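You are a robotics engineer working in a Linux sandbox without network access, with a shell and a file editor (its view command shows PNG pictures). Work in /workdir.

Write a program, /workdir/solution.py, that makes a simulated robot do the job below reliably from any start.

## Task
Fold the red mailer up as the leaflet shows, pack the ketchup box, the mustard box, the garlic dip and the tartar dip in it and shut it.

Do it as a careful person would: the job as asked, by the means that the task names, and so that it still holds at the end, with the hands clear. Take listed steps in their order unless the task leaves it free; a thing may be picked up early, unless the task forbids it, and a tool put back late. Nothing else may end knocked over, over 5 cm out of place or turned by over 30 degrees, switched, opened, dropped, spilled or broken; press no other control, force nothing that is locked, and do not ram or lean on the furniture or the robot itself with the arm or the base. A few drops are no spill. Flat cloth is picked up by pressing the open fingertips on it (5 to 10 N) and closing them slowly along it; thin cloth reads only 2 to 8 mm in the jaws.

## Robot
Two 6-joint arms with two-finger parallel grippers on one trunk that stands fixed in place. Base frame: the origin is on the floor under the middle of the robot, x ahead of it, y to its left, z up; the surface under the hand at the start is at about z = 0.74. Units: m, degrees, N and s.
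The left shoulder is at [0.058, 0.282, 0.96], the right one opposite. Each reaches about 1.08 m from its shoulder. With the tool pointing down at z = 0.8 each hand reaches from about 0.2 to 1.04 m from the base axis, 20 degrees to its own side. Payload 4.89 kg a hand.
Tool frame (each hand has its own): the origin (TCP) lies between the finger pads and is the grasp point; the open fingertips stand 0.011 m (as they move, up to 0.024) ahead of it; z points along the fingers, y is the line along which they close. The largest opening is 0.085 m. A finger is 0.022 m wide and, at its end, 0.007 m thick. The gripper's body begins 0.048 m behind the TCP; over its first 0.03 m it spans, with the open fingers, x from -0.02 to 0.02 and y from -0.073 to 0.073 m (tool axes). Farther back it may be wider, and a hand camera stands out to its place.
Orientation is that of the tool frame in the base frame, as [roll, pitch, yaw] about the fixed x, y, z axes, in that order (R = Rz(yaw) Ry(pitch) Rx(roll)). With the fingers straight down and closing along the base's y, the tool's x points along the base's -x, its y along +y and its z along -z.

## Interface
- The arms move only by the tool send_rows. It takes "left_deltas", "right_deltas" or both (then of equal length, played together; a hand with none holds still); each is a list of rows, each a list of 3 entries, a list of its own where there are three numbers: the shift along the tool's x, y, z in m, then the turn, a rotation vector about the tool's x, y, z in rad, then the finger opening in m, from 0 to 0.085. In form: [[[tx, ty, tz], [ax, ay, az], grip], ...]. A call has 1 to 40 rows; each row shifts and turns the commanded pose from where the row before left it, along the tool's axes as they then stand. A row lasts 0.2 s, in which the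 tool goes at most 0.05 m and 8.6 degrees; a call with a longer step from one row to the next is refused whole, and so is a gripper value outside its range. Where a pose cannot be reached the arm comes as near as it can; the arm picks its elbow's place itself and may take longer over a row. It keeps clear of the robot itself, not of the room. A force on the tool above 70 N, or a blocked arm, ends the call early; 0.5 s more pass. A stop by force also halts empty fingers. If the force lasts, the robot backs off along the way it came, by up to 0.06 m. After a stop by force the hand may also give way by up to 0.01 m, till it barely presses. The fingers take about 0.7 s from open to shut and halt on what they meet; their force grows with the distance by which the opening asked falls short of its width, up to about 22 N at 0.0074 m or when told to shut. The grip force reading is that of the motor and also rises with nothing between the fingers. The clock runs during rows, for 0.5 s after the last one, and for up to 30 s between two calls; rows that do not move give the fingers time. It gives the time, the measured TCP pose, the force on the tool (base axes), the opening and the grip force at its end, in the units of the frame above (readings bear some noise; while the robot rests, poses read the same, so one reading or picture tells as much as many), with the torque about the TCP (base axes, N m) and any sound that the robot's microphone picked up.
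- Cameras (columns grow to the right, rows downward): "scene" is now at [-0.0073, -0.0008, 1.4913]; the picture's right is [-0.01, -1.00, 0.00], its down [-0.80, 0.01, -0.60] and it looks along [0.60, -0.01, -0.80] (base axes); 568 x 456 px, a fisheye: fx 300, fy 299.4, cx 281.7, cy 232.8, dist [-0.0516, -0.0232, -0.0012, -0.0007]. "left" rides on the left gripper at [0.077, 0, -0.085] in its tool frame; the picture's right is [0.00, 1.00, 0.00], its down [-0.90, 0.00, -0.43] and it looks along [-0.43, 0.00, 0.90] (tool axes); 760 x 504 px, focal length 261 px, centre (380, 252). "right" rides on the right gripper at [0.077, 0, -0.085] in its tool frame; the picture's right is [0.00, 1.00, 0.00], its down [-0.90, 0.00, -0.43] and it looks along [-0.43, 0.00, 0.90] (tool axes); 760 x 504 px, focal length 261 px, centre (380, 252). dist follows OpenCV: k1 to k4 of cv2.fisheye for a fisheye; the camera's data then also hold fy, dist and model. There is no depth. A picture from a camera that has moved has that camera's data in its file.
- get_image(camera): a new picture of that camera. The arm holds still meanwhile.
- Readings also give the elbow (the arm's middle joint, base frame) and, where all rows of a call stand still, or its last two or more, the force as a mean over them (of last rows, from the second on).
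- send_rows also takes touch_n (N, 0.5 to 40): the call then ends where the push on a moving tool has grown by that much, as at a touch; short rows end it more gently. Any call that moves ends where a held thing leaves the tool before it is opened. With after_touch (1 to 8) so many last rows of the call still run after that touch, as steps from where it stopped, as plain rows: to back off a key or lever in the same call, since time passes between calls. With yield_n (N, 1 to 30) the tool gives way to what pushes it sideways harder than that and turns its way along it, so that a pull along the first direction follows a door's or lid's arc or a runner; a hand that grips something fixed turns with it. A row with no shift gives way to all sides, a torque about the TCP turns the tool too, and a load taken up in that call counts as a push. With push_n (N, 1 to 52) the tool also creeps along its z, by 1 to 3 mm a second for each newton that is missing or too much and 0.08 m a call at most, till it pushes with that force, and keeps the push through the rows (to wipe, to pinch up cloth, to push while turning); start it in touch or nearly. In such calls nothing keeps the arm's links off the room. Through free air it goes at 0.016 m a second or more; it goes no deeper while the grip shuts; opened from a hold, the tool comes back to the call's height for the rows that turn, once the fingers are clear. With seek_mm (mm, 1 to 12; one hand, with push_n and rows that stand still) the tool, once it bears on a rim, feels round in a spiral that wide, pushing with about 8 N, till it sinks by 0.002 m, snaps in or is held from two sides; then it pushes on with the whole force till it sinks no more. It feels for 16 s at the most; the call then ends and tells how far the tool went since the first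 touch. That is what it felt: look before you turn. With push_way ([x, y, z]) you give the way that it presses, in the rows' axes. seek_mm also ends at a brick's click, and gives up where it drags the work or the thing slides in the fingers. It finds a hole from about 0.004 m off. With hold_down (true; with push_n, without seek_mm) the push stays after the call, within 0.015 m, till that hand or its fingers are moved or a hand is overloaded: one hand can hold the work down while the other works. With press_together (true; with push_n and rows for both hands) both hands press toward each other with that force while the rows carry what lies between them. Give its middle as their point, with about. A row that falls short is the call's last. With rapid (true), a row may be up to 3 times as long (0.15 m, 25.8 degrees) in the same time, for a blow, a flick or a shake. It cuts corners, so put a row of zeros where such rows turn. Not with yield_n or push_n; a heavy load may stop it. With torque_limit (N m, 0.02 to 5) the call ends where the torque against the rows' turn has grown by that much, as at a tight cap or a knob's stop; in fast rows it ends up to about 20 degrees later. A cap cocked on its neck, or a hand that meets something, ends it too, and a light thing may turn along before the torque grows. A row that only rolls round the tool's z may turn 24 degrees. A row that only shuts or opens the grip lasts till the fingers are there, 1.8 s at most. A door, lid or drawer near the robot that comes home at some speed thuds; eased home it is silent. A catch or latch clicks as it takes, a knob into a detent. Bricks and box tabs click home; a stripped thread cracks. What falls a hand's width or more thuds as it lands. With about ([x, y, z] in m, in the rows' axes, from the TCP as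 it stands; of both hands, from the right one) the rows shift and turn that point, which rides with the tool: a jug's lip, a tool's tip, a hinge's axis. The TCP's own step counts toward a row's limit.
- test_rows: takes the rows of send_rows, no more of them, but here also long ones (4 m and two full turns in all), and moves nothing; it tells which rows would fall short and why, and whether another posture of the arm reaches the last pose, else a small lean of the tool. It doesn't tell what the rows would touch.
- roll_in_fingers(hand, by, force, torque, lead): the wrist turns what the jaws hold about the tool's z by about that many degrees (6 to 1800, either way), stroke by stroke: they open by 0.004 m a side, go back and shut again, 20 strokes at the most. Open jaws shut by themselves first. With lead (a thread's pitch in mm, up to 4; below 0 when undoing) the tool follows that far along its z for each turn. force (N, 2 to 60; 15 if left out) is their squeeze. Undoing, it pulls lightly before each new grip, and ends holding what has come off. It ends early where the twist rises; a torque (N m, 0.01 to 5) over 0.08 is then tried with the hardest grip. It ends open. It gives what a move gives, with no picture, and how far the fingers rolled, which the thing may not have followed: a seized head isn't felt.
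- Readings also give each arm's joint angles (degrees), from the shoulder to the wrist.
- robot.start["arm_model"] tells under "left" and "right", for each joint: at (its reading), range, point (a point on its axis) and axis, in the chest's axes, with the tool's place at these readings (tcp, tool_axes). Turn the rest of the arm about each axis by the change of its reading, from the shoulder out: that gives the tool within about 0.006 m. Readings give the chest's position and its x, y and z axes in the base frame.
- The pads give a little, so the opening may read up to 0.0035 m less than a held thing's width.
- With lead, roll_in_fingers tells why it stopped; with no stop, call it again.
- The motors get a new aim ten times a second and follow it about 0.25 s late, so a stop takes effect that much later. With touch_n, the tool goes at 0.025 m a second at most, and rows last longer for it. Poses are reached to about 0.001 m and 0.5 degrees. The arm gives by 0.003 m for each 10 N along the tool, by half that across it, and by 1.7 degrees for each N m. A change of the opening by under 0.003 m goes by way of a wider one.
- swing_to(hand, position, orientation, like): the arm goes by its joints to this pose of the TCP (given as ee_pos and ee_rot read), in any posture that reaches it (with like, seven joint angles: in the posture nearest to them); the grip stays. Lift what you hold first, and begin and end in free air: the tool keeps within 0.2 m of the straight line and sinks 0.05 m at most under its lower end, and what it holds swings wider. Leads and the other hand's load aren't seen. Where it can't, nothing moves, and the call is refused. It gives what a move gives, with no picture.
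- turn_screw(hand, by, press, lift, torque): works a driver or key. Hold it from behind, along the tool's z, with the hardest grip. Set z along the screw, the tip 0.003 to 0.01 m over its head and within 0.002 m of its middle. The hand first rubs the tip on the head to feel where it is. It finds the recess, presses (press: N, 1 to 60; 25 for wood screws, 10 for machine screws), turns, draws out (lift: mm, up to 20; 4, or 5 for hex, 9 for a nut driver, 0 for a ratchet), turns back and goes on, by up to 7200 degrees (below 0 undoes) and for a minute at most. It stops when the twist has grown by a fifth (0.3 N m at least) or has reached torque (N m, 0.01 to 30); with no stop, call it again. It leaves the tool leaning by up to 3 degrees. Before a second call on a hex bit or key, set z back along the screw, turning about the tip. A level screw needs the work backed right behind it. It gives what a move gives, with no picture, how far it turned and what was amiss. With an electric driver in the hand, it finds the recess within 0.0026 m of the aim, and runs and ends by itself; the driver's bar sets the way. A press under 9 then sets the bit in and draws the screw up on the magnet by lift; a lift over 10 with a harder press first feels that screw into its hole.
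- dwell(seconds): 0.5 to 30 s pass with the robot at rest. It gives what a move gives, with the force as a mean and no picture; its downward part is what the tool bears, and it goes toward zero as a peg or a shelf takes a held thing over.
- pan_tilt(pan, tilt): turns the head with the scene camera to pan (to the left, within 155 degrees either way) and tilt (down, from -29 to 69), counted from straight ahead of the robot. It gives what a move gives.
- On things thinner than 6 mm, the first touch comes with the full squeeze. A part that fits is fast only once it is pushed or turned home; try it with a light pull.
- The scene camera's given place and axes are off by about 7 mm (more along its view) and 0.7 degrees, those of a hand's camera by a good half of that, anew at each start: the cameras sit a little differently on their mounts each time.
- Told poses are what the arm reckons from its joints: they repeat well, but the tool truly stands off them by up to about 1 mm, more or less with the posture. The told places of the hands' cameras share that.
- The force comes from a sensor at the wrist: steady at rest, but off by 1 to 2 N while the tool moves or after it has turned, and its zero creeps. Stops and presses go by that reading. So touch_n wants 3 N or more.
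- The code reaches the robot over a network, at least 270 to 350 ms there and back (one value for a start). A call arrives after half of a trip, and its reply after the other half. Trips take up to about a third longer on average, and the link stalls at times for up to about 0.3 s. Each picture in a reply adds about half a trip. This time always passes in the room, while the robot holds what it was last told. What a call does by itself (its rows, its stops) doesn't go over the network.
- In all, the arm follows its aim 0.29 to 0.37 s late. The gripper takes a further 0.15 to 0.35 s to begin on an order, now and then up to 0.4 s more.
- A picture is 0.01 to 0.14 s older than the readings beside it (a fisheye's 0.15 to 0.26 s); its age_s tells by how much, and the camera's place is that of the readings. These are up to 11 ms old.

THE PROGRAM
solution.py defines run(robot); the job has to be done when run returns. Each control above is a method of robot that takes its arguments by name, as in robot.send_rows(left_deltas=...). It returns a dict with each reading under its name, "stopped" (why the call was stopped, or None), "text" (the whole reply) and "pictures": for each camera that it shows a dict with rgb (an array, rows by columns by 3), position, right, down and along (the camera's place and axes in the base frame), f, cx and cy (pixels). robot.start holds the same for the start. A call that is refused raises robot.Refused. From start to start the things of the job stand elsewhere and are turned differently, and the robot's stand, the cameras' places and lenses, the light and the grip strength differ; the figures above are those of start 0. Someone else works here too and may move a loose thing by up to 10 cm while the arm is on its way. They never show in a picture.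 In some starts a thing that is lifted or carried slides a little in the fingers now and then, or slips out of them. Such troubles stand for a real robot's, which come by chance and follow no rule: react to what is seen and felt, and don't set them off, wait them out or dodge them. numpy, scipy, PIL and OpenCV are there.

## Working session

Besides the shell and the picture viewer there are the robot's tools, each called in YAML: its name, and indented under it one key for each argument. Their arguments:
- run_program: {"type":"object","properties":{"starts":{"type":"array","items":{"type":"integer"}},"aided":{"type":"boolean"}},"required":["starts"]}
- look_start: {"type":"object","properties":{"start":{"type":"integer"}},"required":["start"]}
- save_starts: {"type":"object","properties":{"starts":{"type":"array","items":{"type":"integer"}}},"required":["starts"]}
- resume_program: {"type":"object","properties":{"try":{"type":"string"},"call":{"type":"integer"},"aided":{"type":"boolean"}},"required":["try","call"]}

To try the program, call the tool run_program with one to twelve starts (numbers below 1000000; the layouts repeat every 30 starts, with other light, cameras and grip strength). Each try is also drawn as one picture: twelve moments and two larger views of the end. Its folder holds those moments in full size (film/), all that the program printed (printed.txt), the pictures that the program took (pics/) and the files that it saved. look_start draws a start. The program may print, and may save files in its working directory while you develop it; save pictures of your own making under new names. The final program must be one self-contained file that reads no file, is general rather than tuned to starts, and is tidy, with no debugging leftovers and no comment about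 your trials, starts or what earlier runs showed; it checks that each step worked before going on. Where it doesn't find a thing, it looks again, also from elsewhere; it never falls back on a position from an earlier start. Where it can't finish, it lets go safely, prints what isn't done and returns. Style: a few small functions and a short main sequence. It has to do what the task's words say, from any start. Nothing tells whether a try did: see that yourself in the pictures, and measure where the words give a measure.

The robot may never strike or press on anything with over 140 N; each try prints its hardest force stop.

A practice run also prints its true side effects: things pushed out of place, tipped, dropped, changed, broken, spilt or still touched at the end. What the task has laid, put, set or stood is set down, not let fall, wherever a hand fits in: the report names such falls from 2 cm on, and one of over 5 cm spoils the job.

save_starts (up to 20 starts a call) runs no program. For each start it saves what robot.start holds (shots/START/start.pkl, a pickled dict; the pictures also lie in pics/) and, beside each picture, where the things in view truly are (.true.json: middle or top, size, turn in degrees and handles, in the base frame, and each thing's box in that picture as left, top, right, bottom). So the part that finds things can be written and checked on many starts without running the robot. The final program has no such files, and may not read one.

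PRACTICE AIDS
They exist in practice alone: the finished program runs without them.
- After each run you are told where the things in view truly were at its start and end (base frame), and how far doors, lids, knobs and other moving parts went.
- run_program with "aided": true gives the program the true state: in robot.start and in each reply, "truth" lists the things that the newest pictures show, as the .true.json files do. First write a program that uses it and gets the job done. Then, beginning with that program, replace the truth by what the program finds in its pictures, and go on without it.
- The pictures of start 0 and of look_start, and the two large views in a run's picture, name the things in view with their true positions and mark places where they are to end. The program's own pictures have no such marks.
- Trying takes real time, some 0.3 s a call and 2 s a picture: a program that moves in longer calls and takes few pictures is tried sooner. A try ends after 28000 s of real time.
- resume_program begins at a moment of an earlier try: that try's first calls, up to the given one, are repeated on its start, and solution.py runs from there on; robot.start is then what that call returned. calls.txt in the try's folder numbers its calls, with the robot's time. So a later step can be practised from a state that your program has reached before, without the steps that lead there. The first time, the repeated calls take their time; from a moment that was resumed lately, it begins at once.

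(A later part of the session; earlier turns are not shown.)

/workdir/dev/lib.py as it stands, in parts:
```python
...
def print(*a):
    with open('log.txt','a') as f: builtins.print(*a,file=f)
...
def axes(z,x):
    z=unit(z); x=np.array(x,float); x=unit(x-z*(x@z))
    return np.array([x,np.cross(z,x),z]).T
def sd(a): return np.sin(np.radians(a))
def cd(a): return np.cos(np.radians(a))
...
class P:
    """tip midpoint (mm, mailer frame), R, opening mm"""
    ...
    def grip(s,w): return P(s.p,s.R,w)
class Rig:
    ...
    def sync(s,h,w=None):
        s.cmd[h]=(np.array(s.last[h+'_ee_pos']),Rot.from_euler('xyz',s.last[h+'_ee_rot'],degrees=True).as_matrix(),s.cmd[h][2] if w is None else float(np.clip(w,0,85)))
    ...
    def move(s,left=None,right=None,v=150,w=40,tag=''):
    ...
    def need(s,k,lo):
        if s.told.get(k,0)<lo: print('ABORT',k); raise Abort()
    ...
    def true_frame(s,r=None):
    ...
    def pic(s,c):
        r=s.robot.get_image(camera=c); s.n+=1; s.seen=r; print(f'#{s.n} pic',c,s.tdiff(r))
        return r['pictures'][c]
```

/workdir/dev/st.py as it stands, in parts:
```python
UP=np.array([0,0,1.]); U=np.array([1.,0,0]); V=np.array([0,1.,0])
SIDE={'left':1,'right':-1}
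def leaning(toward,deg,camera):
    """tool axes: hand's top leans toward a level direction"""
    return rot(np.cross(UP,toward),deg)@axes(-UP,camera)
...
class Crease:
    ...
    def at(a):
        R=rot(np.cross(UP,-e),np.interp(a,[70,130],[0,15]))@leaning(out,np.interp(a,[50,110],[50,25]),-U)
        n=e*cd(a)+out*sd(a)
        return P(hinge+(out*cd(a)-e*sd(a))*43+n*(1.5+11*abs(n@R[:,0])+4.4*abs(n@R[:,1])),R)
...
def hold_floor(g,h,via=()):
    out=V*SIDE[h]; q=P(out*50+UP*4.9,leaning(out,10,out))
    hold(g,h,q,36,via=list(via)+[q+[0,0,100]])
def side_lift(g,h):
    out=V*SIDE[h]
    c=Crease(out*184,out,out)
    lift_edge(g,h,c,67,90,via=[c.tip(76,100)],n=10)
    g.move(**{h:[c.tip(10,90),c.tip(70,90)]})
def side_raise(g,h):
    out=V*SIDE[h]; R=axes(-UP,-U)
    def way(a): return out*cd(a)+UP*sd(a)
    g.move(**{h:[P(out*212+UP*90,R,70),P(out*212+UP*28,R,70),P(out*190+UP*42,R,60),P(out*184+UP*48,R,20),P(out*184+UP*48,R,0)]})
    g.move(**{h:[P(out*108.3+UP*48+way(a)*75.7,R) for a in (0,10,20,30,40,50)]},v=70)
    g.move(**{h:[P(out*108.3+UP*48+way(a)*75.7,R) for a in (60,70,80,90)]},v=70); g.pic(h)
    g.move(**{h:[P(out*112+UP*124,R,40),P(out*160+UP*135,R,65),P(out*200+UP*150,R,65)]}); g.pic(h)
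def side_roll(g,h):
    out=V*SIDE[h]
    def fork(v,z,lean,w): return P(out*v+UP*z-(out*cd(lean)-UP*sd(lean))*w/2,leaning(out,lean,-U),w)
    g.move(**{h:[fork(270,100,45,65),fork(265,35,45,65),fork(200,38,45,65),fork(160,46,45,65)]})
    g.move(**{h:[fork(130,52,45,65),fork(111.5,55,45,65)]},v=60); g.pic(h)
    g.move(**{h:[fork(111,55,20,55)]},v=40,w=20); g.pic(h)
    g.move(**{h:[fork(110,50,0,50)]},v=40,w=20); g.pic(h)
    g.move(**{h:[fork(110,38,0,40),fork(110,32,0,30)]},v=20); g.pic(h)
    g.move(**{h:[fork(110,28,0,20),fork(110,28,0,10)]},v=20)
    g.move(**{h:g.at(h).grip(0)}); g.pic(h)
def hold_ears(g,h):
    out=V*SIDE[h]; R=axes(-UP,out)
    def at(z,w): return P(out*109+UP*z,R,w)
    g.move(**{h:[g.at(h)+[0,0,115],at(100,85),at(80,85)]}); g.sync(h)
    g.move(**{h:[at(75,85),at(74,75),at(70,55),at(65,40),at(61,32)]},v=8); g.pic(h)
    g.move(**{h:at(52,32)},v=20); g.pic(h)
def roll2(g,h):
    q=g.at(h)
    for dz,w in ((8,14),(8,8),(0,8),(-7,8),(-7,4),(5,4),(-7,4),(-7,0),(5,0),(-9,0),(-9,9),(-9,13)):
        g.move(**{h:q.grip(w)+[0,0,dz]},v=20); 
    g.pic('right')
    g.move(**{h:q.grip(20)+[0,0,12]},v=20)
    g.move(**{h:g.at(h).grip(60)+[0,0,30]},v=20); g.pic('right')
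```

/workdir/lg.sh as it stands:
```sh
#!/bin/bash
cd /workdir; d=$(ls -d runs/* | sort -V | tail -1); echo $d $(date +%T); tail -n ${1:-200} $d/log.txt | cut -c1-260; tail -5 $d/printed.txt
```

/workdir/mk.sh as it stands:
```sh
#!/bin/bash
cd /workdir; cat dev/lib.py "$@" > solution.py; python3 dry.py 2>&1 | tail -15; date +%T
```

resume_program:
  try: "runs/037_start9"
  call: 120
  aided: true

```text
start 9: the program ran to its end; ended at 285 s after 13 calls; force stops 0; side effects: sampler left inner is still touched; picture: runs/038_start9/film.png
truly, at the start (base frame, m): red mailer middle [0.483, 0.184, 0.741], turned -85.0 degrees; ketchup box middle [0.513, -0.283, 0.758], turned 139.0 degrees; red mailer inside top [0.487, 0.184, 0.743], turned -85.0 degrees; mustard box middle [0.576, -0.226, 0.758], turned 139.0 degrees; garlic dip middle [0.613, -0.373, 0.758], turned 49.0 degrees; tartar dip middle [0.668, -0.31, 0.758], turned 49.0 degrees; red mailer back wall middle [0.584, 0.192, 0.741], turned to -0.0 degrees (shut 90.0, open 0.0); red mailer right back ear middle [0.594, 0.058, 0.741], turned to 0.0 degrees (shut 90.0, open 0.0); red mailer right outer wall middle [0.495, 0.041, 0.741], turned to 0.0 degrees (shut 90.0, open 0.0); red mailer right wall top middle [0.498, 0.003, 0.741], turned to 0.0 degrees (shut 90.0, open 0.0); red mailer lid middle [0.683, 0.201, 0.741], turned to 0.0 degrees (shut 90.0, open 0.0); red mailer right lid wing middle [0.694, 0.078, 0.741], turned to 0.0 degrees (shut 90.0, open 0.0); red mailer right inner wall middle [0.501, -0.034, 0.741], turned to 0.0 degrees (shut 90.0, open 0.0); red mailer front wall middle [0.383, 0.175, 0.741], turned to 0.0 degrees (shut 90.0, open 0.0); red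 mailer right front ear middle [0.395, 0.041, 0.741], turned to -0.0 degrees (shut 90.0, open 0.0); red mailer left back ear middle [0.571, 0.327, 0.741], turned to 0.0 degrees (shut 90.0, open 0.0)
truly, at the end (base frame, m): red mailer middle [0.485, 0.194, 0.741], turned -84.0 degrees; ketchup box middle [0.513, -0.283, 0.758], turned 139.0 degrees; red mailer inside top [0.489, 0.194, 0.743], turned -84.0 degrees; mustard box middle [0.576, -0.226, 0.758], turned 139.0 degrees; garlic dip middle [0.613, -0.373, 0.758], turned 49.0 degrees; tartar dip middle [0.668, -0.31, 0.758], turned 49.0 degrees; red mailer left inner wall middle [0.476, 0.283, 0.784], turned to 99.3 degrees (shut 90.0, open 0.0); red mailer left outer wall middle [0.474, 0.302, 0.776], turned to 88.7 degrees (shut 90.0, open 0.0); red mailer left wall top middle [0.475, 0.3, 0.813], turned to 56.2 degrees (shut 90.0, open 0.0); red mailer left front ear middle [0.438, 0.295, 0.776], turned to 89.5 degrees (shut 90.0, open 0.0); red mailer right back ear middle [0.537, 0.089, 0.778], turned to 81.8 degrees (shut 90.0, open 0.0); red mailer right front ear middle [0.459, 0.081, 0.776], turned to 81.5 degrees (shut 90.0, open 0.0); red mailer right lid wing middle [0.603, 0.082, 0.868], turned to 0.3 degrees (shut 90.0, open 0.0); red mailer right outer wall middle [0.499, 0.051, 0.742], turned to 0.0 degrees (shut 90.0, open 0.0); red mailer front wall middle [0.418, 0.187, 0.776], turned to 88.5 degrees (shut 90.0, open 0.0); red mailer back wall middle [0.556, 0.201, 0.776], turned to 82.9 degrees (shut 90.0, open 0.0)
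truly, parts that move: red mailer back wall turns from 90 (shut) to 0 (open) degrees: -0 at the start, -0 to 91.9 on the way, 82.9 at the end; red mailer right back ear turns from 90 (shut) to 0 (open) degrees: 0 at the start, 0 to 84.2 on the way, 81.8 at the end; red mailer right outer wall turns from 90 (shut) to 0 (open) degrees: 0 at the start, 0 to 0.6 on the way, 0 at the end; red mailer right wall top turns from 90 (shut) to 0 (open) degrees: 0 at the start, 0 to 0 on the way, -0 at the end; red mailer lid turns from 90 (shut) to 0 (open) degrees: 0 at the start, 0 to 0 on the way, 0 at the end; red mailer right lid wing turns from 90 (shut) to 0 (open) degrees: 0 at the start, 0 to 0.3 on the way, 0.3 at the end; red mailer right inner wall turns from 90 (shut) to 0 (open) degrees: 0 at the start, 0 to 0 on the way, -0 at the end; red mailer front wall turns from 90 (shut) to 0 (open) degrees: 0 at the start, 0 to 92 on the way, 88.5 at the end
```

```bash
cd /workdir && ./lg.sh
```

```text
runs/038_start9 23:24:42
#1 pic scene LBE=90 LFE=90 LIW=112 LOW=90 LWT=68.5 M=(486,185,741,-84,0) RBE=83 RFE=82
#2 268s  |l [-0.3,105.0,16.6] e[-0.3,-0.1,-0.4] w9.2 F[0.7,-0.4,-0.2] (r[-2,-2,8]) LIW=114 LWT=65.7 M=(486,185,742,-84,0)
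#3 270s  |r [0.5,-109.1,58.3] e[-0.7,-0.7,-1.6] w31.2 F[-2.5,-1.9,4.4] LWT=65.6 RBE=82
#4 271s  |r [0.6,-109.0,59.9] e[-0.6,-0.6,-2.0] w30.4 F[-2.5,-2.2,4.3] LWT=65.5
#5 273s  |r [0.5,-109.1,62.5] e[-0.6,-0.7,-1.3] w35.2 F[-2.9,-1.3,4.2] LWT=65.4
#6 275s  |r [0.6,-109.1,63.4] e[-0.5,-0.7,-2.5] w31.9 F[-2.0,-0.7,1.7] 
#7 276s  |r [0.3,-109.1,67.6] e[-0.8,-0.8,-2.3] w31.9 F[-2.5,-1.5,1.9] 
#8 278s  |r [0.6,-109.4,83.5] e[-0.6,-1.0,-2.4] w31.9 F[-2.1,-0.9,2.2] FW=88
#9 280s  |l [-0.3,104.9,16.5] e[-0.2,-0.2,-0.5] w9.2 F[0.4,0.7,1.0] LWT=65.5
#10 282s  |l [-0.2,104.8,16.6] e[-0.1,-0.2,-0.4] w13.2 F[0.5,1.0,0.5] LIW=115 LWT=60.8 M=(486,187,741,-84,0)
#11 284s  |l [0.1,104.5,16.6] e[0.1,-0.6,-0.4] w40.5 F[0.5,-0.3,1.7] LBE=89 LIW=99 LOW=89 LWT=56.2 M=(485,194,741,-84,0)
#12 pic left BW=83
#13 pic right 
```

```bash
cd /workdir && ls runs/037_start9/pics runs/038_start9/pics && python3 -c "
from PIL import Image
import glob
fs=sorted(glob.glob('runs/037_start9/pics/*left.png'))[-1:]+sorted(glob.glob('runs/038_start9/pics/*left.png'))[-1:]+['runs/033_start9/pics/168_left.png','runs/033_start9/pics/164_left.png']
W=Image.new('RGB',(1500,1200))
for i,f in enumerate(fs):
    b=(260,190,510,390) if i<2 else (320,310,470,430)
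    im=Image.open(f).convert('RGB').crop(b).resize((750,600),Image.BICUBIC).point(lambda v:255*(v/255)**0.6)
    W.paste(im,(750*(i%2),600*(i//2)))
W.save('pics/a.png')"
```

```text
runs/037_start9/pics:
140_right.json
140_right.png
141_scene.json
141_scene.png
163_right.json
163_right.png
165_left.json
165_left.png

runs/038_start9/pics:
164_right.json
164_right.png
165_scene.json
165_scene.png
177_left.json
177_left.png
178_right.json
178_right.png
```

View /workdir/pics/a.png

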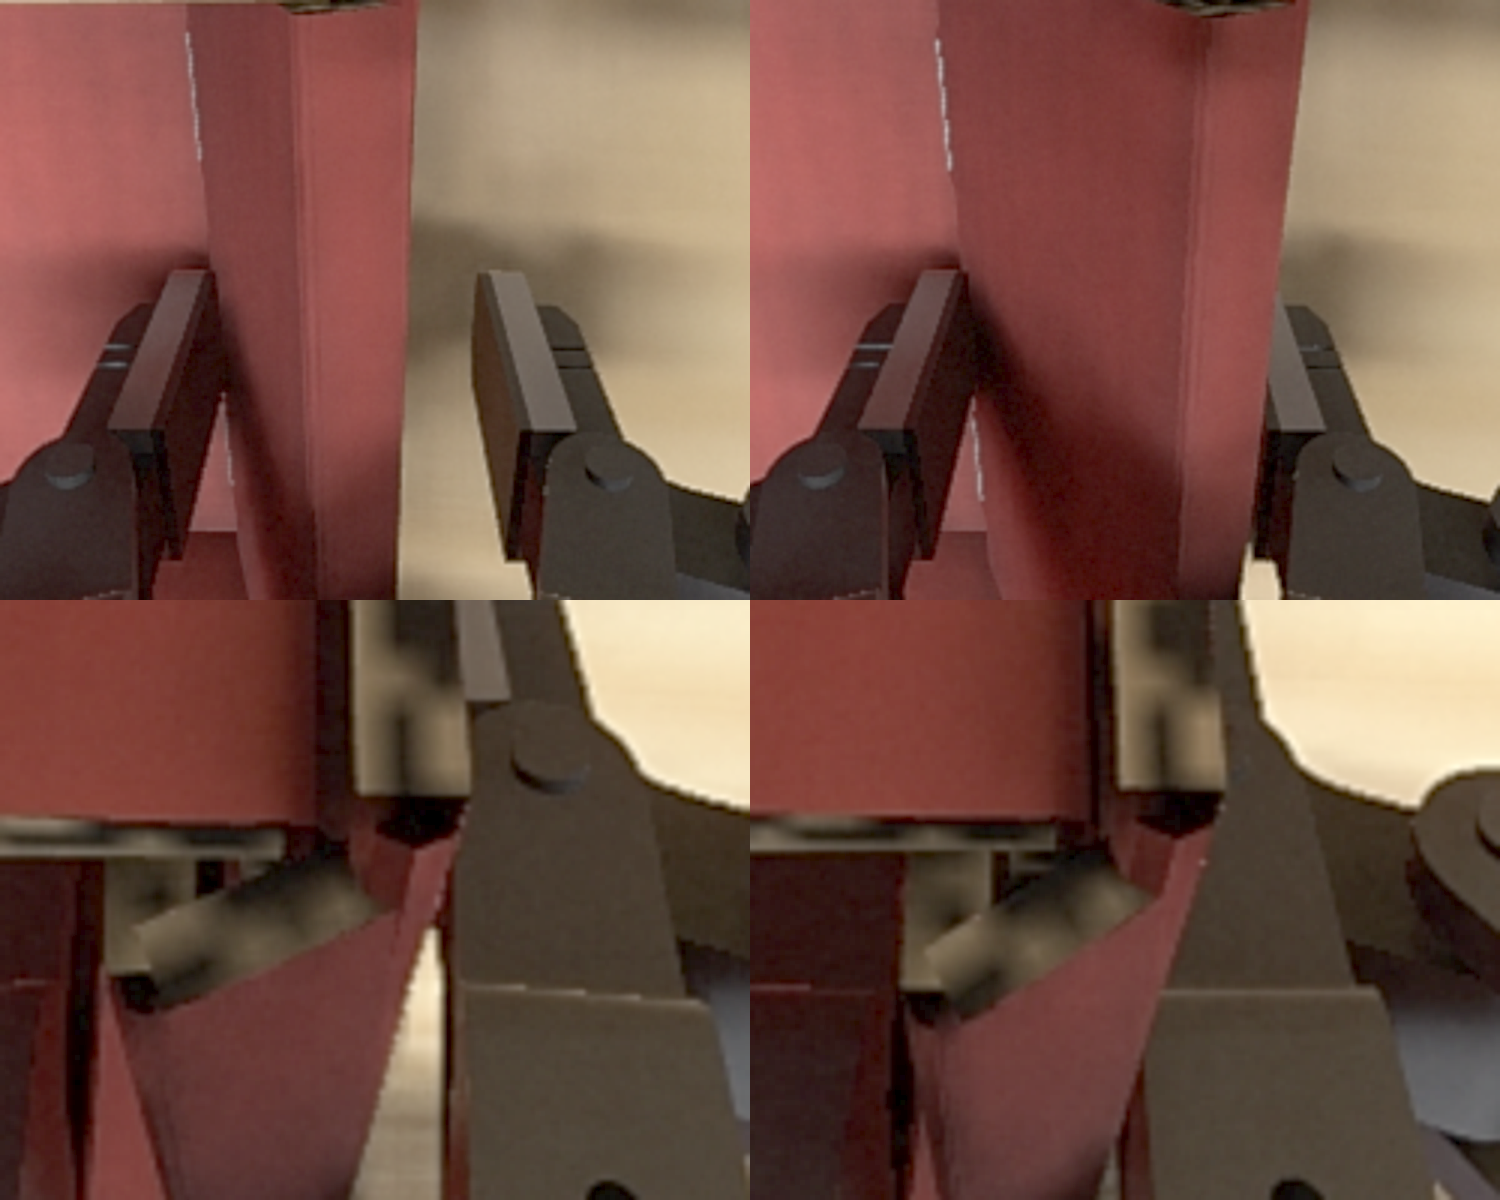

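```bash
cd /workdir && cat > dev/e3.py <<'E'
def roll3(g,h):
    out=V*SIDE[h]
    def fork(v,z,lean,w): return P(out*v+UP*z-(out*cd(lean)-UP*sd(lean))*w/2,leaning(out,lean,-U),w)
    def thumb(v,z,lean=25): return P(out*v+UP*z+(out*cd(lean)-UP*sd(lean))*5,leaning(out,lean,-U),0)
    g.move(**{h:[thumb(260,110),thumb(230,50),thumb(180,58),thumb(150,78),thumb(125,86),thumb(108,88)]})
    g.move(**{h:[thumb(*a) for a in ((103,87),(99,84.5),(95,80.5),(92,75))]},v=25)
    for a in ((90.5,69),(90,63)):
        g.move(**{h:thumb(*a)},v=25,w=20)
    g.move(**{h:[thumb(92,80),thumb(110,100),thumb(200,110),fork(250,80,45,60)]})
    g.move(**{h:[fork(230,38,45,60),fork(190,38,45,60),fork(160,46,45,60),fork(130,52,45,60),fork(111.5,55,45,60)]},v=100)
    g.move(**{h:[fork(*a) for a in ((111,55,20,55),(110,50,0,50),(110,32,0,50))]},v=25,w=20)
    for a in ((110,22,0,35),(110,16,0,20),(110,16,0,10),(110,16,0,0)):
        g.move(**{h:fork(*a)+out*(-5 if a[3]==0 else 0)},v=25,w=20)
    g.pic('right')
    g.move(**{h:g.at(h).grip(40)}); g.pic(h)
def main(g):
    g.pic('scene'); g.true_frame(g.seen)
    q=P([0,-109,64],axes(-UP,-V),32)
    g.move(right=q,v=15)
    g.move(right=q-[0,0,6],v=15)
    roll3(g,'left')
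E
./mk.sh dev/st.py dev/e3.py
```

```text
  call 5 {'arms': ((-0.008), 39)}
  call 6 {'arms': ((-0.019), 6)}
  call 7 {'arms': ((-0.018), 0)}
  call 8 {'arms': ((-0.001), 0)}
dry 9 ok: calls 21 time 67
23:25:16
```

resume_program:
  try: "runs/030_start9"
  call: 99
  aided: true

```text
start 9: the program ran to its end; ended at 261 s after 17 calls; force stops 0; side effects: sampler right front ear is still touched; sampler right back ear is still touched; sampler left inner is still touched; picture: runs/039_start9/film.png
truly, at the start (base frame, m): red mailer middle [0.483, 0.184, 0.741], turned -85.0 degrees; ketchup box middle [0.513, -0.283, 0.758], turned 139.0 degrees; red mailer inside top [0.487, 0.184, 0.743], turned -85.0 degrees; mustard box middle [0.576, -0.226, 0.758], turned 139.0 degrees; garlic dip middle [0.613, -0.373, 0.758], turned 49.0 degrees; tartar dip middle [0.668, -0.31, 0.758], turned 49.0 degrees; red mailer back wall middle [0.584, 0.192, 0.741], turned to -0.0 degrees (shut 90.0, open 0.0); red mailer right back ear middle [0.594, 0.058, 0.741], turned to 0.0 degrees (shut 90.0, open 0.0); red mailer right outer wall middle [0.495, 0.041, 0.741], turned to 0.0 degrees (shut 90.0, open 0.0); red mailer right wall top middle [0.498, 0.003, 0.741], turned to 0.0 degrees (shut 90.0, open 0.0); red mailer lid middle [0.683, 0.201, 0.741], turned to 0.0 degrees (shut 90.0, open 0.0); red mailer right lid wing middle [0.694, 0.078, 0.741], turned to 0.0 degrees (shut 90.0, open 0.0); red mailer right inner wall middle [0.501, -0.034, 0.741], turned to 0.0 degrees (shut 90.0, open 0.0); red mailer front wall middle [0.383, 0.175, 0.741], turned to 0.0 degrees (shut 90.0, open 0.0); red mailer right front ear middle [0.395,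 0.041, 0.741], turned to -0.0 degrees (shut 90.0, open 0.0); red mailer left back ear middle [0.571, 0.327, 0.741], turned to 0.0 degrees (shut 90.0, open 0.0)
truly, at the end (base frame, m): red mailer middle [0.486, 0.186, 0.741], turned -84.0 degrees; ketchup box middle [0.513, -0.283, 0.758], turned 139.0 degrees; red mailer inside top [0.49, 0.186, 0.743], turned -84.0 degrees; mustard box middle [0.576, -0.226, 0.758], turned 139.0 degrees; garlic dip middle [0.613, -0.373, 0.758], turned 49.0 degrees; tartar dip middle [0.668, -0.31, 0.758], turned 49.0 degrees; red mailer left inner wall middle [0.476, 0.287, 0.779], turned to 109.6 degrees (shut 90.0, open 0.0); red mailer left outer wall middle [0.475, 0.294, 0.776], turned to 89.9 degrees (shut 90.0, open 0.0); red mailer left wall top middle [0.476, 0.29, 0.812], turned to 69.2 degrees (shut 90.0, open 0.0); red mailer left front ear middle [0.44, 0.287, 0.774], turned to 89.6 degrees (shut 90.0, open 0.0); red mailer right front ear middle [0.461, 0.073, 0.774], turned to 80.2 degrees (shut 90.0, open 0.0); red mailer right back ear middle [0.533, 0.08, 0.774], turned to 80.9 degrees (shut 90.0, open 0.0); red mailer right outer wall middle [0.501, 0.043, 0.742], turned to 0.1 degrees (shut 90.0, open 0.0); red mailer right lid wing middle [0.587, 0.072, 0.872], turned to 0.3 degrees (shut 90.0, open 0.0); red mailer right wall top middle [0.504, 0.006, 0.742], turned to -0.0 degrees (shut 90.0, open 0.0); red mailer front wall middle [0.421, 0.179, 0.776], turned to 91.2 degrees (shut 90.0, open 0.0)
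truly, parts that move: red mailer back wall turns from 90 (shut) to 0 (open) degrees: -0 at the start, -0 to 91.3 on the way, 86.1 at the end; red mailer right back ear turns from 90 (shut) to 0 (open) degrees: 0 at the start, 0 to 85.7 on the way, 80.9 at the end; red mailer right outer wall turns from 90 (shut) to 0 (open) degrees: 0 at the start, 0 to 0.6 on the way, 0.1 at the end; red mailer right wall top turns from 90 (shut) to 0 (open) degrees: 0 at the start, 0 to 0 on the way, -0 at the end; red mailer lid turns from 90 (shut) to 0 (open) degrees: 0 at the start, 0 to 0 on the way, 0 at the end; red mailer right lid wing turns from 90 (shut) to 0 (open) degrees: 0 at the start, 0 to 0.3 on the way, 0.3 at the end; red mailer right inner wall turns from 90 (shut) to 0 (open) degrees: 0 at the start, 0 to 0 on the way, -0 at the end; red mailer front wall turns from 90 (shut) to 0 (open) degrees: 0 at the start, 0 to 91.2 on the way, 91.2 at the end
```

```bash
cd /workdir && ./lg.sh
```

```text
runs/039_start9 23:27:15
#1 pic scene BW=91 LIW=29 LWT=1.2 M=(486,185,741,-84,0) RBE=84 RFE=83 ROW=1
#2 230s  |r [0.0,-109.3,63.3] e[0.0,-0.3,-0.7] w31.9 F[-2.5,-2.2,5.1] FW=82 RBE=83 RFE=82 ROW=0
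#3 232s  |r [-0.2,-109.2,57.7] e[-0.2,-0.2,-0.3] w32.8 F[-2.5,-2.2,5.8] FW=88 RFE=83
#4 236s  |l [0.3,113.6,85.6] e[0.3,1.1,-0.3] w0.0 F[0.7,1.7,0.4] (r[-2,-1,6]) LBE=89 LFE=89 LIW=34 LOW=85 LWT=2.3 M=(486,185,742,-84,0) RFE=82
#5 238s  |l [0.6,98.1,78.1] e[0.6,1.5,5.2] w0.0 F[-1.7,4.2,17.3] (r[-2,-1,6]) LBE=91 LFE=90 LIW=54 LOW=90 LWT=33.6 M=(486,185,741,-84,0) RFE=83
#6 239s  |l [0.5,95.0,70.8] e[0.5,-0.0,4.0] w0.0 F[-2.1,0.5,12.5] (r[-2,-2,7]) LBE=90 LIW=38 LWT=96.7
#7 241s  |l [0.5,95.0,70.6] e[0.5,0.5,9.8] w0.0 F[-5.7,-0.0,29.4] (r[-2,-1,6]) LWT=98.3 RFE=82
#8 244s  |l [-0.4,227.8,101.6] e[-0.4,-0.9,0.3] w60.5 F[0.5,-0.1,0.7] (r[-2,-2,6]) BW=86 FW=87 LIW=31 LWT=52.1 RBE=84 RFE=83
#9 247s  |l [-0.6,90.1,76.5] e[-0.6,-0.2,0.3] w60.7 F[1.2,1.7,1.1] (r[-2,-1,6]) LBE=89 LFE=89 LOW=87 LWT=52.6 M=(486,185,742,-84,0)
#10 251s  |l [-0.1,84.8,32.1] e[-0.1,-0.2,0.1] w50.8 F[1.4,0.6,1.4] (r[-3,-2,6]) LBE=90 LFE=90 LIW=52 LOW=89 LWT=82.1 M=(486,185,741,-84,0)
#11 253s  |l [0.2,91.3,21.7] e[0.2,-1.2,-0.3] w34.1 F[0.6,-1.5,2.1] (r[-2,-1,6]) LIW=63 LWT=90.9 M=(486,183,741,-84,0) RBE=86 RFE=85
#12 254s  |l [0.2,98.2,19.0] e[0.2,-1.8,3.0] w22.9 F[-1.2,-4.8,9.4] (r[-2,-1,6]) LIW=77 LWT=88.5 M=(486,185,741,-84,0) RBE=84 RFE=83
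#13 256s  |l [0.3,102.4,19.2] e[0.3,-2.6,3.2] w18.7 F[0.9,-5.2,9.0] (r[-2,-2,7]) LIW=91 LWT=78.7 M=(486,187,741,-84,0) RBE=81 RFE=80
#14 257s  |l [0.2,105.8,19.0] e[0.2,0.8,3.0] w9.2 F[-2.4,3.4,12.2] (r[-3,-1,8]) LIW=110 LOW=90 LWT=69.7 M=(486,186,741,-84,0)
#15 pic right 
#16 260s  |l [0.1,104.8,15.5] e[0.1,-0.2,-0.5] w40.5 F[0.9,0.7,0.3] (r[-3,-1,9]) LWT=69.2
#17 pic left 
```

```bash
cd /workdir
cat > dev/e3.py <<'E'
def main(g):
    g.pic('scene'); g.true_frame(g.seen)
    g.move(left=g.at('left')+[0,0,75],v=60); g.pic('left')
    g.move(right=g.at('right')+[0,0,30],v=30)
    R=axes(-UP,-U)
    g.move(left=[P([0,103,90],R,0),P([0,103,78],R,0)])
    for z in (73,70,67,64):
        g.move(left=P([0,103,z],R,0),v=20)
    g.move(left=P([0,95,100],R,0)); g.pic('left'); g.pic('right')
    print(g.last['text'])
E
./mk.sh dev/st.py dev/e3.py
```

```text
dry 9 ok: calls 12 time 15
23:27:24
```

resume_program:
  try: "runs/039_start9"
  call: 116
  aided: true

```text
start 9: the program ran to its end; ended at 276 s after 12 calls; force stops 0; side effects: none; picture: runs/040_start9/film.png
truly, at the start (base frame, m): red mailer middle [0.483, 0.184, 0.741], turned -85.0 degrees; ketchup box middle [0.513, -0.283, 0.758], turned 139.0 degrees; red mailer inside top [0.487, 0.184, 0.743], turned -85.0 degrees; mustard box middle [0.576, -0.226, 0.758], turned 139.0 degrees; garlic dip middle [0.613, -0.373, 0.758], turned 49.0 degrees; tartar dip middle [0.668, -0.31, 0.758], turned 49.0 degrees; red mailer back wall middle [0.584, 0.192, 0.741], turned to -0.0 degrees (shut 90.0, open 0.0); red mailer right back ear middle [0.594, 0.058, 0.741], turned to 0.0 degrees (shut 90.0, open 0.0); red mailer right outer wall middle [0.495, 0.041, 0.741], turned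 to 0.0 degrees (shut 90.0, open 0.0); red mailer right wall top middle [0.498, 0.003, 0.741], turned to 0.0 degrees (shut 90.0, open 0.0); red mailer lid middle [0.683, 0.201, 0.741], turned to 0.0 degrees (shut 90.0, open 0.0); red mailer right lid wing middle [0.694, 0.078, 0.741], turned to 0.0 degrees (shut 90.0, open 0.0); red mailer right inner wall middle [0.501, -0.034, 0.741], turned to 0.0 degrees (shut 90.0, open 0.0); red mailer front wall middle [0.383, 0.175, 0.741], turned to 0.0 degrees (shut 90.0, open 0.0); red mailer right front ear middle [0.395, 0.041, 0.741], turned to -0.0 degrees (shut 90.0, open 0.0); red mailer left back ear middle [0.571, 0.327, 0.741], turned to 0.0 degrees (shut 90.0, open 0.0)
truly, at the end (base frame, m): red mailer middle [0.486, 0.186, 0.741], turned -84.0 degrees; ketchup box middle [0.513, -0.283, 0.758], turned 139.0 degrees; red mailer inside top [0.49, 0.187, 0.743], turned -84.0 degrees; mustard box middle [0.576, -0.226, 0.758], turned 139.0 degrees; garlic dip middle [0.613, -0.373, 0.758], turned 49.0 degrees; tartar dip middle [0.668, -0.31, 0.758], turned 49.0 degrees; red mailer left inner wall middle [0.474, 0.305, 0.813], turned to 63.9 degrees (shut 90.0, open 0.0); red mailer right front ear middle [0.459, 0.073, 0.776], turned to 79.2 degrees (shut 90.0, open 0.0); red mailer right back ear middle [0.542, 0.081, 0.781], turned to 80.0 degrees (shut 90.0, open 0.0); red mailer left wall top middle [0.471, 0.337, 0.799], turned to 45.3 degrees (shut 90.0, open 0.0); red mailer left back ear middle [0.52, 0.299, 0.781], turned to 83.6 degrees (shut 90.0, open 0.0); red mailer left front ear middle [0.437, 0.29, 0.776], turned to 84.9 degrees (shut 90.0, open 0.0); red mailer left outer wall middle [0.473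, 0.316, 0.769], turned to 51.1 degrees (shut 90.0, open 0.0); red mailer right outer wall middle [0.501, 0.044, 0.742], turned to 0.4 degrees (shut 90.0, open 0.0); red mailer right lid wing middle [0.619, 0.076, 0.863], turned to 0.3 degrees (shut 90.0, open 0.0); red mailer left lid wing middle [0.594, 0.321, 0.862], turned to 0.2 degrees (shut 90.0, open 0.0)
truly, parts that move: red mailer back wall turns from 90 (shut) to 0 (open) degrees: -0 at the start, -0 to 91.3 on the way, 86.1 at the end; red mailer right back ear turns from 90 (shut) to 0 (open) degrees: 0 at the start, 0 to 85.7 on the way, 80 at the end; red mailer right outer wall turns from 90 (shut) to 0 (open) degrees: 0 at the start, 0 to 0.6 on the way, 0.4 at the end; red mailer right wall top turns from 90 (shut) to 0 (open) degrees: 0 at the start, 0 to 0 on the way, -0 at the end; red mailer lid turns from 90 (shut) to 0 (open) degrees: 0 at the start, 0 to 0 on the way, 0 at the end; red mailer right lid wing turns from 90 (shut) to 0 (open) degrees: 0 at the start, 0 to 0.3 on the way, 0.3 at the end; red mailer right inner wall turns from 90 (shut) to 0 (open) degrees: 0 at the start, 0 to 0 on the way, -0 at the end; red mailer front wall turns from 90 (shut) to 0 (open) degrees: 0 at the start, 0 to 88 on the way, 87.4 at the end
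```

```bash
cd /workdir && ./lg.sh
```

```text
runs/040_start9 23:29:40
#1 pic scene LBE=90 LFE=90 LIW=110 LOW=90 LWT=69.2 M=(486,186,741,-84,0) RBE=81 RFE=80
#2 263s  |l [-1.1,103.6,90.7] e[-0.9,-0.2,-0.0] w40.5 F[1.0,0.2,0.1] (r[-3,-1,7]) LBE=88 LFE=88 LIW=63 LOW=51 LWT=52.2 RBE=80
#3 pic left 
#4 266s  |r [-0.9,-110.2,85.7] e[-0.5,-0.4,-2.4] w32.8 F[-2.6,-1.0,1.9] LBE=84 LFE=85 LIW=62 LWT=50.7 RFE=79
#5 269s  |l [-0.1,103.3,78.4] e[-0.1,0.3,0.4] w0.0 F[0.8,0.0,1.5] 
#6 270s  |l [-0.1,102.8,77.3] e[-0.1,-0.2,4.3] w0.0 F[-2.7,-0.6,13.0] LBE=85
#7 272s  |l [-0.5,102.0,77.0] e[-0.5,-1.0,7.0] w0.0 F[-3.6,-0.7,19.5] LBE=86 LIW=65 LOW=52 LWT=48.6
#8 273s  |l [-0.4,102.2,76.6] e[-0.4,-0.8,9.6] w0.0 F[-5.6,-1.3,26.6] LIW=67 LWT=46.4
#9 274s  |l [0.0,102.1,75.9] e[0.0,-0.9,11.9] w0.0 F[-7.1,-1.3,32.5] LBE=87 LIW=69 LWT=45.3
#10 275s  |l [-0.4,95.6,99.8] e[-0.4,0.6,-0.2] w0.0 F[1.3,0.6,0.7] LBE=84 LIW=64 LOW=51
#11 pic left 
#12 pic right 
time_s: 275.1
left_ee_pos: [0.476, 0.281, 0.8635]
left_ee_rot: [179.9, 0.0, -174.3]
left_contact_force: [1.2, 0.7, 0.7]
left_ft_torque: [-0.08, 0.19, -0.01]
left_width: 0.0
left_grasp_force: 18.4
left_joint angles: [0.8, 5.5, 0.0, 129.5, 135.0, 90.1, 6.5]
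left_elbow: [0.101, 0.412, 1.3827]
right_ee_pos: [0.4964, 0.0763, 0.8484]
right_ee_rot: [179.9, 0.2, -83.9]
right_contact_force: [-2.6, -1.2, 2.1]
right_ft_torque: [0.16, -0.32, -0.09]
right_width: 0.0323
right_grasp_force: 0.1
right_joint angles: [36.9, 32.5, 0.0, 93.1, 125.7, 89.7, -59.2]
right_elbow: [0.2378, -0.2769, 1.319]
left joints allow a turn about the tool's z of: [180.0, -160.0]
chest position: [-0.0001, -0.0, 0.9599]
chest axes: [[1.0, 0.0, 0.0001], [0.0, 1.0, 0.0], [-0.0001, 0.0, 1.0]]
head pan, tilt: [14.9, 60.1]
```

```bash
cd /workdir && cat > dev/e3.py <<'E'
def main(g):
    h='left'; out=V*SIDE[h]
    def fork(v,z,lean,w): return P(out*v+UP*z-(out*cd(lean)-UP*sd(lean))*w/2,leaning(out,lean,-U),w)
    g.pic('scene'); g.true_frame(g.seen)
    g.move(right=g.at('right')+[0,0,40],v=30); g.pic('right')
    for a in ((110,22,0,35),(110,18,0,20),(110,18,0,10),(105,18,0,0)):
        g.move(**{h:fork(*a)},v=25,w=20)
    g.pic('scene')
    g.move(left=g.at('left').grip(14)); g.move(left=g.at('left')-[0,0,8],v=15); g.pic('scene')
    g.move(left=g.at('left').grip(30)+[0,0,15],v=15)
    g.move(left=g.at('left')+[0,-10,75],v=60); g.pic('left'); g.pic('right'); g.pic('scene')
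E
./mk.sh dev/st.py dev/e3.py
```

```text
dry 9 ok: calls 17 time 29
23:30:04
```

resume_program:
  try: "runs/039_start9"
  call: 109
  aided: true

```text
start 9: the program ran to its end; ended at 276 s after 16 calls; force stops 0; side effects: none; picture: runs/041_start9/film.png
truly, at the start (base frame, m): red mailer middle [0.483, 0.184, 0.741], turned -85.0 degrees; ketchup box middle [0.513, -0.283, 0.758], turned 139.0 degrees; red mailer inside top [0.487, 0.184, 0.743], turned -85.0 degrees; mustard box middle [0.576, -0.226, 0.758], turned 139.0 degrees; garlic dip middle [0.613, -0.373, 0.758], turned 49.0 degrees; tartar dip middle [0.668, -0.31, 0.758], turned 49.0 degrees; red mailer back wall middle [0.584, 0.192, 0.741], turned to -0.0 degrees (shut 90.0, open 0.0); red mailer right back ear middle [0.594, 0.058, 0.741], turned to 0.0 degrees (shut 90.0, open 0.0); red mailer right outer wall middle [0.495, 0.041, 0.741], turned to 0.0 degrees (shut 90.0, open 0.0); red mailer right wall top middle [0.498, 0.003, 0.741], turned to 0.0 degrees (shut 90.0, open 0.0); red mailer lid middle [0.683, 0.201, 0.741], turned to 0.0 degrees (shut 90.0, open 0.0); red mailer right lid wing middle [0.694, 0.078, 0.741], turned to 0.0 degrees (shut 90.0, open 0.0); red mailer right inner wall middle [0.501, -0.034, 0.741], turned to 0.0 degrees (shut 90.0, open 0.0); red mailer front wall middle [0.383, 0.175, 0.741], turned to 0.0 degrees (shut 90.0, open 0.0); red mailer right front ear middle [0.395, 0.041, 0.741], turned to -0.0 degrees (shut 90.0, open 0.0); red mailer left back ear middle [0.571, 0.327, 0.741], turned to 0.0 degrees (shut 90.0, open 0.0)
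truly, at the end (base frame, m): red mailer middle [0.486, 0.186, 0.741], turned -84.0 degrees; ketchup box middle [0.513, -0.283, 0.758], turned 139.0 degrees; red mailer inside top [0.489, 0.186, 0.743], turned -84.0 degrees; mustard box middle [0.576, -0.226, 0.758], turned 139.0 degrees; garlic dip middle [0.613, -0.373, 0.758], turned 49.0 degrees; tartar dip middle [0.668, -0.31, 0.758], turned 49.0 degrees; red mailer left wall top middle [0.475, 0.29, 0.812], turned to 71.6 degrees (shut 90.0, open 0.0); red mailer left inner wall middle [0.475, 0.287, 0.779], turned to 107.5 degrees (shut 90.0, open 0.0); red mailer left outer wall middle [0.475, 0.294, 0.776], turned to 89.9 degrees (shut 90.0, open 0.0); red mailer right front ear middle [0.457, 0.073, 0.778], turned to 82.3 degrees (shut 90.0, open 0.0); red mailer right back ear middle [0.537, 0.082, 0.778], turned to 83.0 degrees (shut 90.0, open 0.0); red mailer left front ear middle [0.435, 0.286, 0.778], turned to 89.6 degrees (shut 90.0, open 0.0); red mailer right lid wing middle [0.602, 0.074, 0.869], turned to 0.3 degrees (shut 90.0, open 0.0); red mailer left lid wing middle [0.577, 0.319, 0.869], turned to 0.2 degrees (shut 90.0, open 0.0); red mailer right outer wall middle [0.5, 0.043, 0.742], turned to 0.0 degrees (shut 90.0, open 0.0); red mailer right wall top middle [0.504, 0.006, 0.742], turned to -0.0 degrees (shut 90.0, open 0.0)
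truly, parts that move: red mailer back wall turns from 90 (shut) to 0 (open) degrees: -0 at the start, -0 to 91.3 on the way, 83.7 at the end; red mailer right back ear turns from 90 (shut) to 0 (open) degrees: 0 at the start, 0 to 83.7 on the way, 83 at the end; red mailer right outer wall turns from 90 (shut) to 0 (open) degrees: 0 at the start, 0 to 0.6 on the way, 0 at the end; red mailer right wall top turns from 90 (shut) to 0 (open) degrees: 0 at the start, 0 to 0 on the way, -0 at the end; red mailer lid turns from 90 (shut) to 0 (open) degrees: 0 at the start, 0 to 0 on the way, 0 at the end; red mailer right lid wing turns from 90 (shut) to 0 (open) degrees: 0 at the start, 0 to 0.3 on the way, 0.3 at the end; red mailer right inner wall turns from 90 (shut) to 0 (open) degrees: 0 at the start, 0 to 0 on the way, -0 at the end; red mailer front wall turns from 90 (shut) to 0 (open) degrees: 0 at the start, 0 to 88 on the way, 84.3 at the end
```

```bash
cd /workdir && ./lg.sh
```

```text
runs/041_start9 23:32:37
#1 pic scene FW=87 LBE=90 LFE=90 LIW=52 LOW=89 LWT=82.1 M=(486,185,741,-84,0) RBE=84 RFE=83
#2 254s  |r [-0.7,-109.4,96.1] e[-0.3,-0.2,-1.4] w34.1 F[-2.1,-1.0,1.7] BW=84 FW=84 LBE=89 LFE=89 LWT=82.0 M=(486,184,741,-84,0)
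#3 pic right 
#4 256s  |l [0.1,92.4,22.5] e[0.1,-0.1,0.5] w36.1 F[1.0,-0.9,1.7] LIW=67 LWT=85.0 M=(486,185,742,-84,0)
#5 258s  |l [0.0,99.9,18.3] e[0.0,-0.1,0.3] w22.0 F[0.1,-0.8,4.1] LBE=90 LFE=90 LIW=81 LWT=85.8 M=(486,186,741,-84,0) RBE=83
#6 260s  |l [-0.4,105.0,18.7] e[-0.4,0.0,0.7] w16.1 F[0.8,2.2,3.1] LIW=100 LWT=73.3 M=(485,188,741,-84,0) RFE=82
#7 266s  |l [-0.5,105.4,18.4] e[-0.5,0.4,0.4] w9.2 F[1.0,-0.1,2.8] LIW=109 LOW=90 LWT=71.1 M=(486,185,741,-84,0)
#8 pic scene 
#9 268s  |l [-0.7,105.4,17.5] e[-0.7,0.4,-0.5] w14.1 F[0.4,-0.5,0.4] LIW=108 LWT=71.6 M=(486,186,741,-84,0)
#10 270s  |l [-0.5,105.5,10.0] e[-0.5,0.5,0.0] w14.1 F[0.5,0.6,1.0] 
#11 pic scene 
#12 272s  |l [-0.3,105.4,24.8] e[-0.3,0.4,-0.2] w29.9 F[1.2,0.2,0.6] 
#13 274s  |l [-0.6,95.9,99.5] e[-0.6,0.9,-0.5] w29.9 F[0.4,0.6,0.2] 
#14 pic left 
#15 pic right 
#16 pic scene 
```

```bash
cd /workdir
python3 - <<'E'
s=open('dev/st.py').read()
s=s[:s.index('def side_roll')]+'''def hold_ears(g,h):
    out=V*SIDE[h]; R=axes(-UP,out)
    def at(z,w): return P(out*109+UP*z,R,w)
    g.move(**{h:[g.at(h)+[0,0,115],at(100,85),at(80,85)]}); g.sync(h)
    g.move(**{h:[at(75,85),at(74,75),at(70,55),at(65,40),at(61,32),at(58,32)]},v=10)
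def side_crease(g,h):
    out=V*SIDE[h]
    def thumb(v,z,lean=25): return P(out*v+UP*z+(out*cd(lean)-UP*sd(lean))*5,leaning(out,lean,-U),0)
    g.move(**{h:[thumb(260,110),thumb(230,50),thumb(180,58),thumb(150,78),thumb(125,86),thumb(108,88)]})
    g.move(**{h:[thumb(*a) for a in ((103,87),(99,84.5),(95,80.5),(92,75),(90.5,67))]},v=25)
    g.move(**{h:[thumb(92,80),thumb(110,100),thumb(200,110)]})
def fork(h,v,z,lean,w):
    out=V*SIDE[h]
    return P(out*v+UP*z-(out*cd(lean)-UP*sd(lean))*w/2,leaning(out,lean,-U),w)
def side_roll(g,h):
    g.move(**{h:[fork(h,v,z,45,60) for v,z in ((250,80),(230,38),(190,38),(160,46),(130,52),(111.5,55))]},v=100)
    g.move(**{h:[fork(h,*a) for a in ((111,55,20,55),(110,50,0,50),(110,32,0,50))]},v=40,w=30)
def side_lock(g,h):
    out=V*SIDE[h]; R=axes(-UP,-U)
    g.move(**{h:[fork(h,*a) for a in ((110,22,0,35),(110,18,0,20),(110,18,0,10),(105,18,0,0))]},v=15)
    g.move(**{h:g.at(h)},tag='pinch')
    g.move(**{h:[P(out*105+UP*18,R,30),P(out*105+UP*20,R,30),P(out*105+UP*90,R,30),P(out*103+UP*90,R,0)]},v=70)
    for z in (74,70,66): g.move(**{h:P(out*103+UP*z,R,0)},v=30)
    g.move(**{h:P(out*103+UP*110,R,0)})
'''
open('dev/st.py','w').write(s)
E
cat > dev/e3.py <<'E'
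def main(g):
    h='left'; out=V*SIDE[h]; R=axes(-UP,-U)
    g.pic('scene'); g.true_frame(g.seen)
    g.move(**{h:P(out*103+UP*95,R,0)},right=P([0,-280,120],axes(-UP,-V),0))
    for z in (74,70,66): g.move(**{h:P(out*103+UP*z,R,0)},v=30)
    g.move(**{h:P(out*103+UP*110,R,0)})
    hold_floor(g,'left')
    side_lift(g,'right'); g.pic('right'); g.need('RIW',30)
    side_raise(g,'right')
    side_crease(g,'right'); g.pic('right')
    side_roll(g,'right')
    g.move(left=g.at('left')+[0,0,120])
    side_lock(g,'right'); g.pic('right'); g.pic('scene')
E
./mk.sh dev/st.py dev/e3.py
```

```text
dry 9 ok: calls 39 time 71
23:32:56
```

resume_program:
  try: "runs/041_start9"
  call: 125
  aided: true

```text
start 9: the program ran to its end; ended at 314 s after 18 calls; force stops 1, the hardest at 70 N; side effects: sampler is still touched; sampler right inner is still touched; picture: runs/042_start9/film.png
truly, at the start (base frame, m): red mailer middle [0.483, 0.184, 0.741], turned -85.0 degrees; ketchup box middle [0.513, -0.283, 0.758], turned 139.0 degrees; red mailer inside top [0.487, 0.184, 0.743], turned -85.0 degrees; mustard box middle [0.576, -0.226, 0.758], turned 139.0 degrees; garlic dip middle [0.613, -0.373, 0.758], turned 49.0 degrees; tartar dip middle [0.668, -0.31, 0.758], turned 49.0 degrees; red mailer back wall middle [0.584, 0.192, 0.741], turned to -0.0 degrees (shut 90.0, open 0.0); red mailer right back ear middle [0.594, 0.058, 0.741], turned to 0.0 degrees (shut 90.0, open 0.0); red mailer right outer wall middle [0.495, 0.041, 0.741], turned to 0.0 degrees (shut 90.0, open 0.0); red mailer right wall top middle [0.498, 0.003, 0.741], turned to 0.0 degrees (shut 90.0, open 0.0); red mailer lid middle [0.683, 0.201, 0.741], turned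 to 0.0 degrees (shut 90.0, open 0.0); red mailer right lid wing middle [0.694, 0.078, 0.741], turned to 0.0 degrees (shut 90.0, open 0.0); red mailer right inner wall middle [0.501, -0.034, 0.741], turned to 0.0 degrees (shut 90.0, open 0.0); red mailer front wall middle [0.383, 0.175, 0.741], turned to 0.0 degrees (shut 90.0, open 0.0); red mailer right front ear middle [0.395, 0.041, 0.741], turned to -0.0 degrees (shut 90.0, open 0.0); red mailer left back ear middle [0.571, 0.327, 0.741], turned to 0.0 degrees (shut 90.0, open 0.0)
truly, at the end (base frame, m): red mailer middle [0.486, 0.188, 0.741], turned -84.0 degrees; ketchup box middle [0.513, -0.283, 0.758], turned 139.0 degrees; red mailer inside top [0.49, 0.189, 0.743], turned -84.0 degrees; mustard box middle [0.576, -0.226, 0.758], turned 139.0 degrees; garlic dip middle [0.613, -0.373, 0.758], turned 49.0 degrees; tartar dip middle [0.668, -0.31, 0.758], turned 49.0 degrees; red mailer right inner wall middle [0.499, 0.051, 0.844], turned to 28.3 degrees (shut 90.0, open 0.0); red mailer left inner wall middle [0.476, 0.289, 0.778], turned to 99.1 degrees (shut 90.0, open 0.0); red mailer left outer wall middle [0.475, 0.296, 0.776], turned to 89.6 degrees (shut 90.0, open 0.0); red mailer left front ear middle [0.436, 0.289, 0.778], turned to 89.6 degrees (shut 90.0, open 0.0); red mailer left wall top middle [0.476, 0.293, 0.811], turned to 80.2 degrees (shut 90.0, open 0.0); red mailer right wall top middle [0.5, 0.05, 0.807], turned to 1.8 degrees (shut 90.0, open 0.0); red mailer back wall middle [0.556, 0.195, 0.776], turned to 84.1 degrees (shut 90.0, open 0.0); red mailer front wall middle [0.416, 0.182, 0.776], turned to 84.3 degrees (shut 90.0, open 0.0); red mailer right lid wing middle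 [0.601, 0.076, 0.869], turned to 0.3 degrees (shut 90.0, open 0.0); red mailer right outer wall middle [0.498, 0.066, 0.773], turned to 64.6 degrees (shut 90.0, open 0.0)
truly, parts that move: red mailer back wall turns from 90 (shut) to 0 (open) degrees: -0 at the start, -0 to 84.2 on the way, 84.1 at the end; red mailer right back ear turns from 90 (shut) to 0 (open) degrees: 0 at the start, 0 to 83.7 on the way, 83 at the end; red mailer right outer wall turns from 90 (shut) to 0 (open) degrees: 0 at the start, 0 to 88.2 on the way, 64.6 at the end; red mailer right wall top turns from 90 (shut) to 0 (open) degrees: 0 at the start, -3.3 to 11.1 on the way, 1.8 at the end; red mailer lid turns from 90 (shut) to 0 (open) degrees: 0 at the start, -21 to 0 on the way, -21 at the end; red mailer right lid wing turns from 90 (shut) to 0 (open) degrees: 0 at the start, 0 to 0.3 on the way, 0.3 at the end; red mailer right inner wall turns from 90 (shut) to 0 (open) degrees: 0 at the start, 0 to 74.6 on the way, 28.3 at the end; red mailer front wall turns from 90 (shut) to 0 (open) degrees: 0 at the start, 0 to 87.4 on the way, 84.3 at the end
```

```bash
cd /workdir && ./lg.sh
```

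```text
runs/042_start9 23:36:31
#1 pic scene LBE=90 LFE=90 LIW=108 LOW=90 LWT=71.6 M=(486,186,741,-84,0) RBE=83 RFE=82
#2 279s  |l [0.0,102.5,94.9] e[0.0,-0.5,-0.1] w0.0 F[0.0,0.4,0.6] |r [-0.2,-279.8,119.6] e[-0.2,0.2,-0.4] w0.0 F[-2.4,-1.0,1.7] BW=84 FW=84 L=-21
#3 280s  |l [-0.1,102.3,74.3] e[-0.1,-0.7,0.3] w0.0 F[1.1,0.4,1.3] 
#4 282s  |l [-0.1,102.0,73.0] e[-0.1,-1.0,3.0] w0.0 F[-0.5,0.3,9.1] LIW=102 LWT=76.9
#5 283s  |l [-0.1,101.9,72.5] e[-0.1,-1.1,6.5] w0.0 F[-3.2,1.0,17.2] heard: click, click LIW=99 LWT=80.2
#6 285s  |l [0.0,102.9,110.3] e[0.0,-0.1,0.3] w0.0 F[-0.2,0.2,0.9] 
#7 290s hold |l [1.0,49.8,4.3] e[1.0,-0.2,11.4] w0.0 F[-3.0,-1.8,32.4] 
#8 292s  |r [-0.8,-267.5,6.3] e[-0.8,0.5,0.1] w0.0 F[-1.9,-1.5,2.1] (l[-3,-2,32]) 
#9 293s table |r [0.3,-268.4,0.1] e[0.3,-0.4,2.4] w0.0 F[-4.0,-1.2,7.6] (l[-3,-2,32]) 
#10 295s bite |r [1.1,-262.2,0.1] e[1.1,-3.3,0.6] w0.0 F[-0.6,-10.3,4.5] (l[-3,-1,32]) 
#11 299s lift |r [0.6,-197.4,63.6] e[0.6,-0.9,0.0] w0.0 F[-2.6,-2.5,2.5] (l[-3,-1,32]) RIW=72 ROW=5 RWT=11.1
#12 302s  |r [0.7,-265.3,89.7] e[0.7,-0.3,-0.5] w0.0 F[-2.3,-1.1,2.3] (l[-2,-1,32]) RIW=35 RWT=-0.3
#13 pic right 
#14 308s  |r [1.0,-184.4,47.9] e[1.0,-0.4,-0.1] w3.3 F[0.9,-0.3,1.0] (l[-1,0,32]) RIW=75 ROW=4 RWT=10.8
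#15 310s  |r [1.0,-156.3,102.6] e[1.0,0.7,-3.3] w3.3 F[1.7,2.7,-6.7] (l[-2,0,33]) M=(486,186,742,-84,1) RIW=36 ROW=51 RWT=1.8
#16 312s  |r [1.4,-108.9,122.4] e[1.4,-0.6,-1.3] w3.3 F[0.3,-1.7,-6.5] (l[-1,0,35]) M=(486,186,744,-84,1) RIW=4 ROW=88 RWT=-3.3
#17 pic right 
#18 314s  |r [2.6,-108.7,125.0] e[2.6,91.3,-25.0] w52.4 F[-0.3,-0.7,1.2] stops so far: 1, the hardest at 70 N stopped in row 3 (left hand): the force on the tool passed its limit at 70 N (the readings are from after the stop); the commanded pose is now the mea
```

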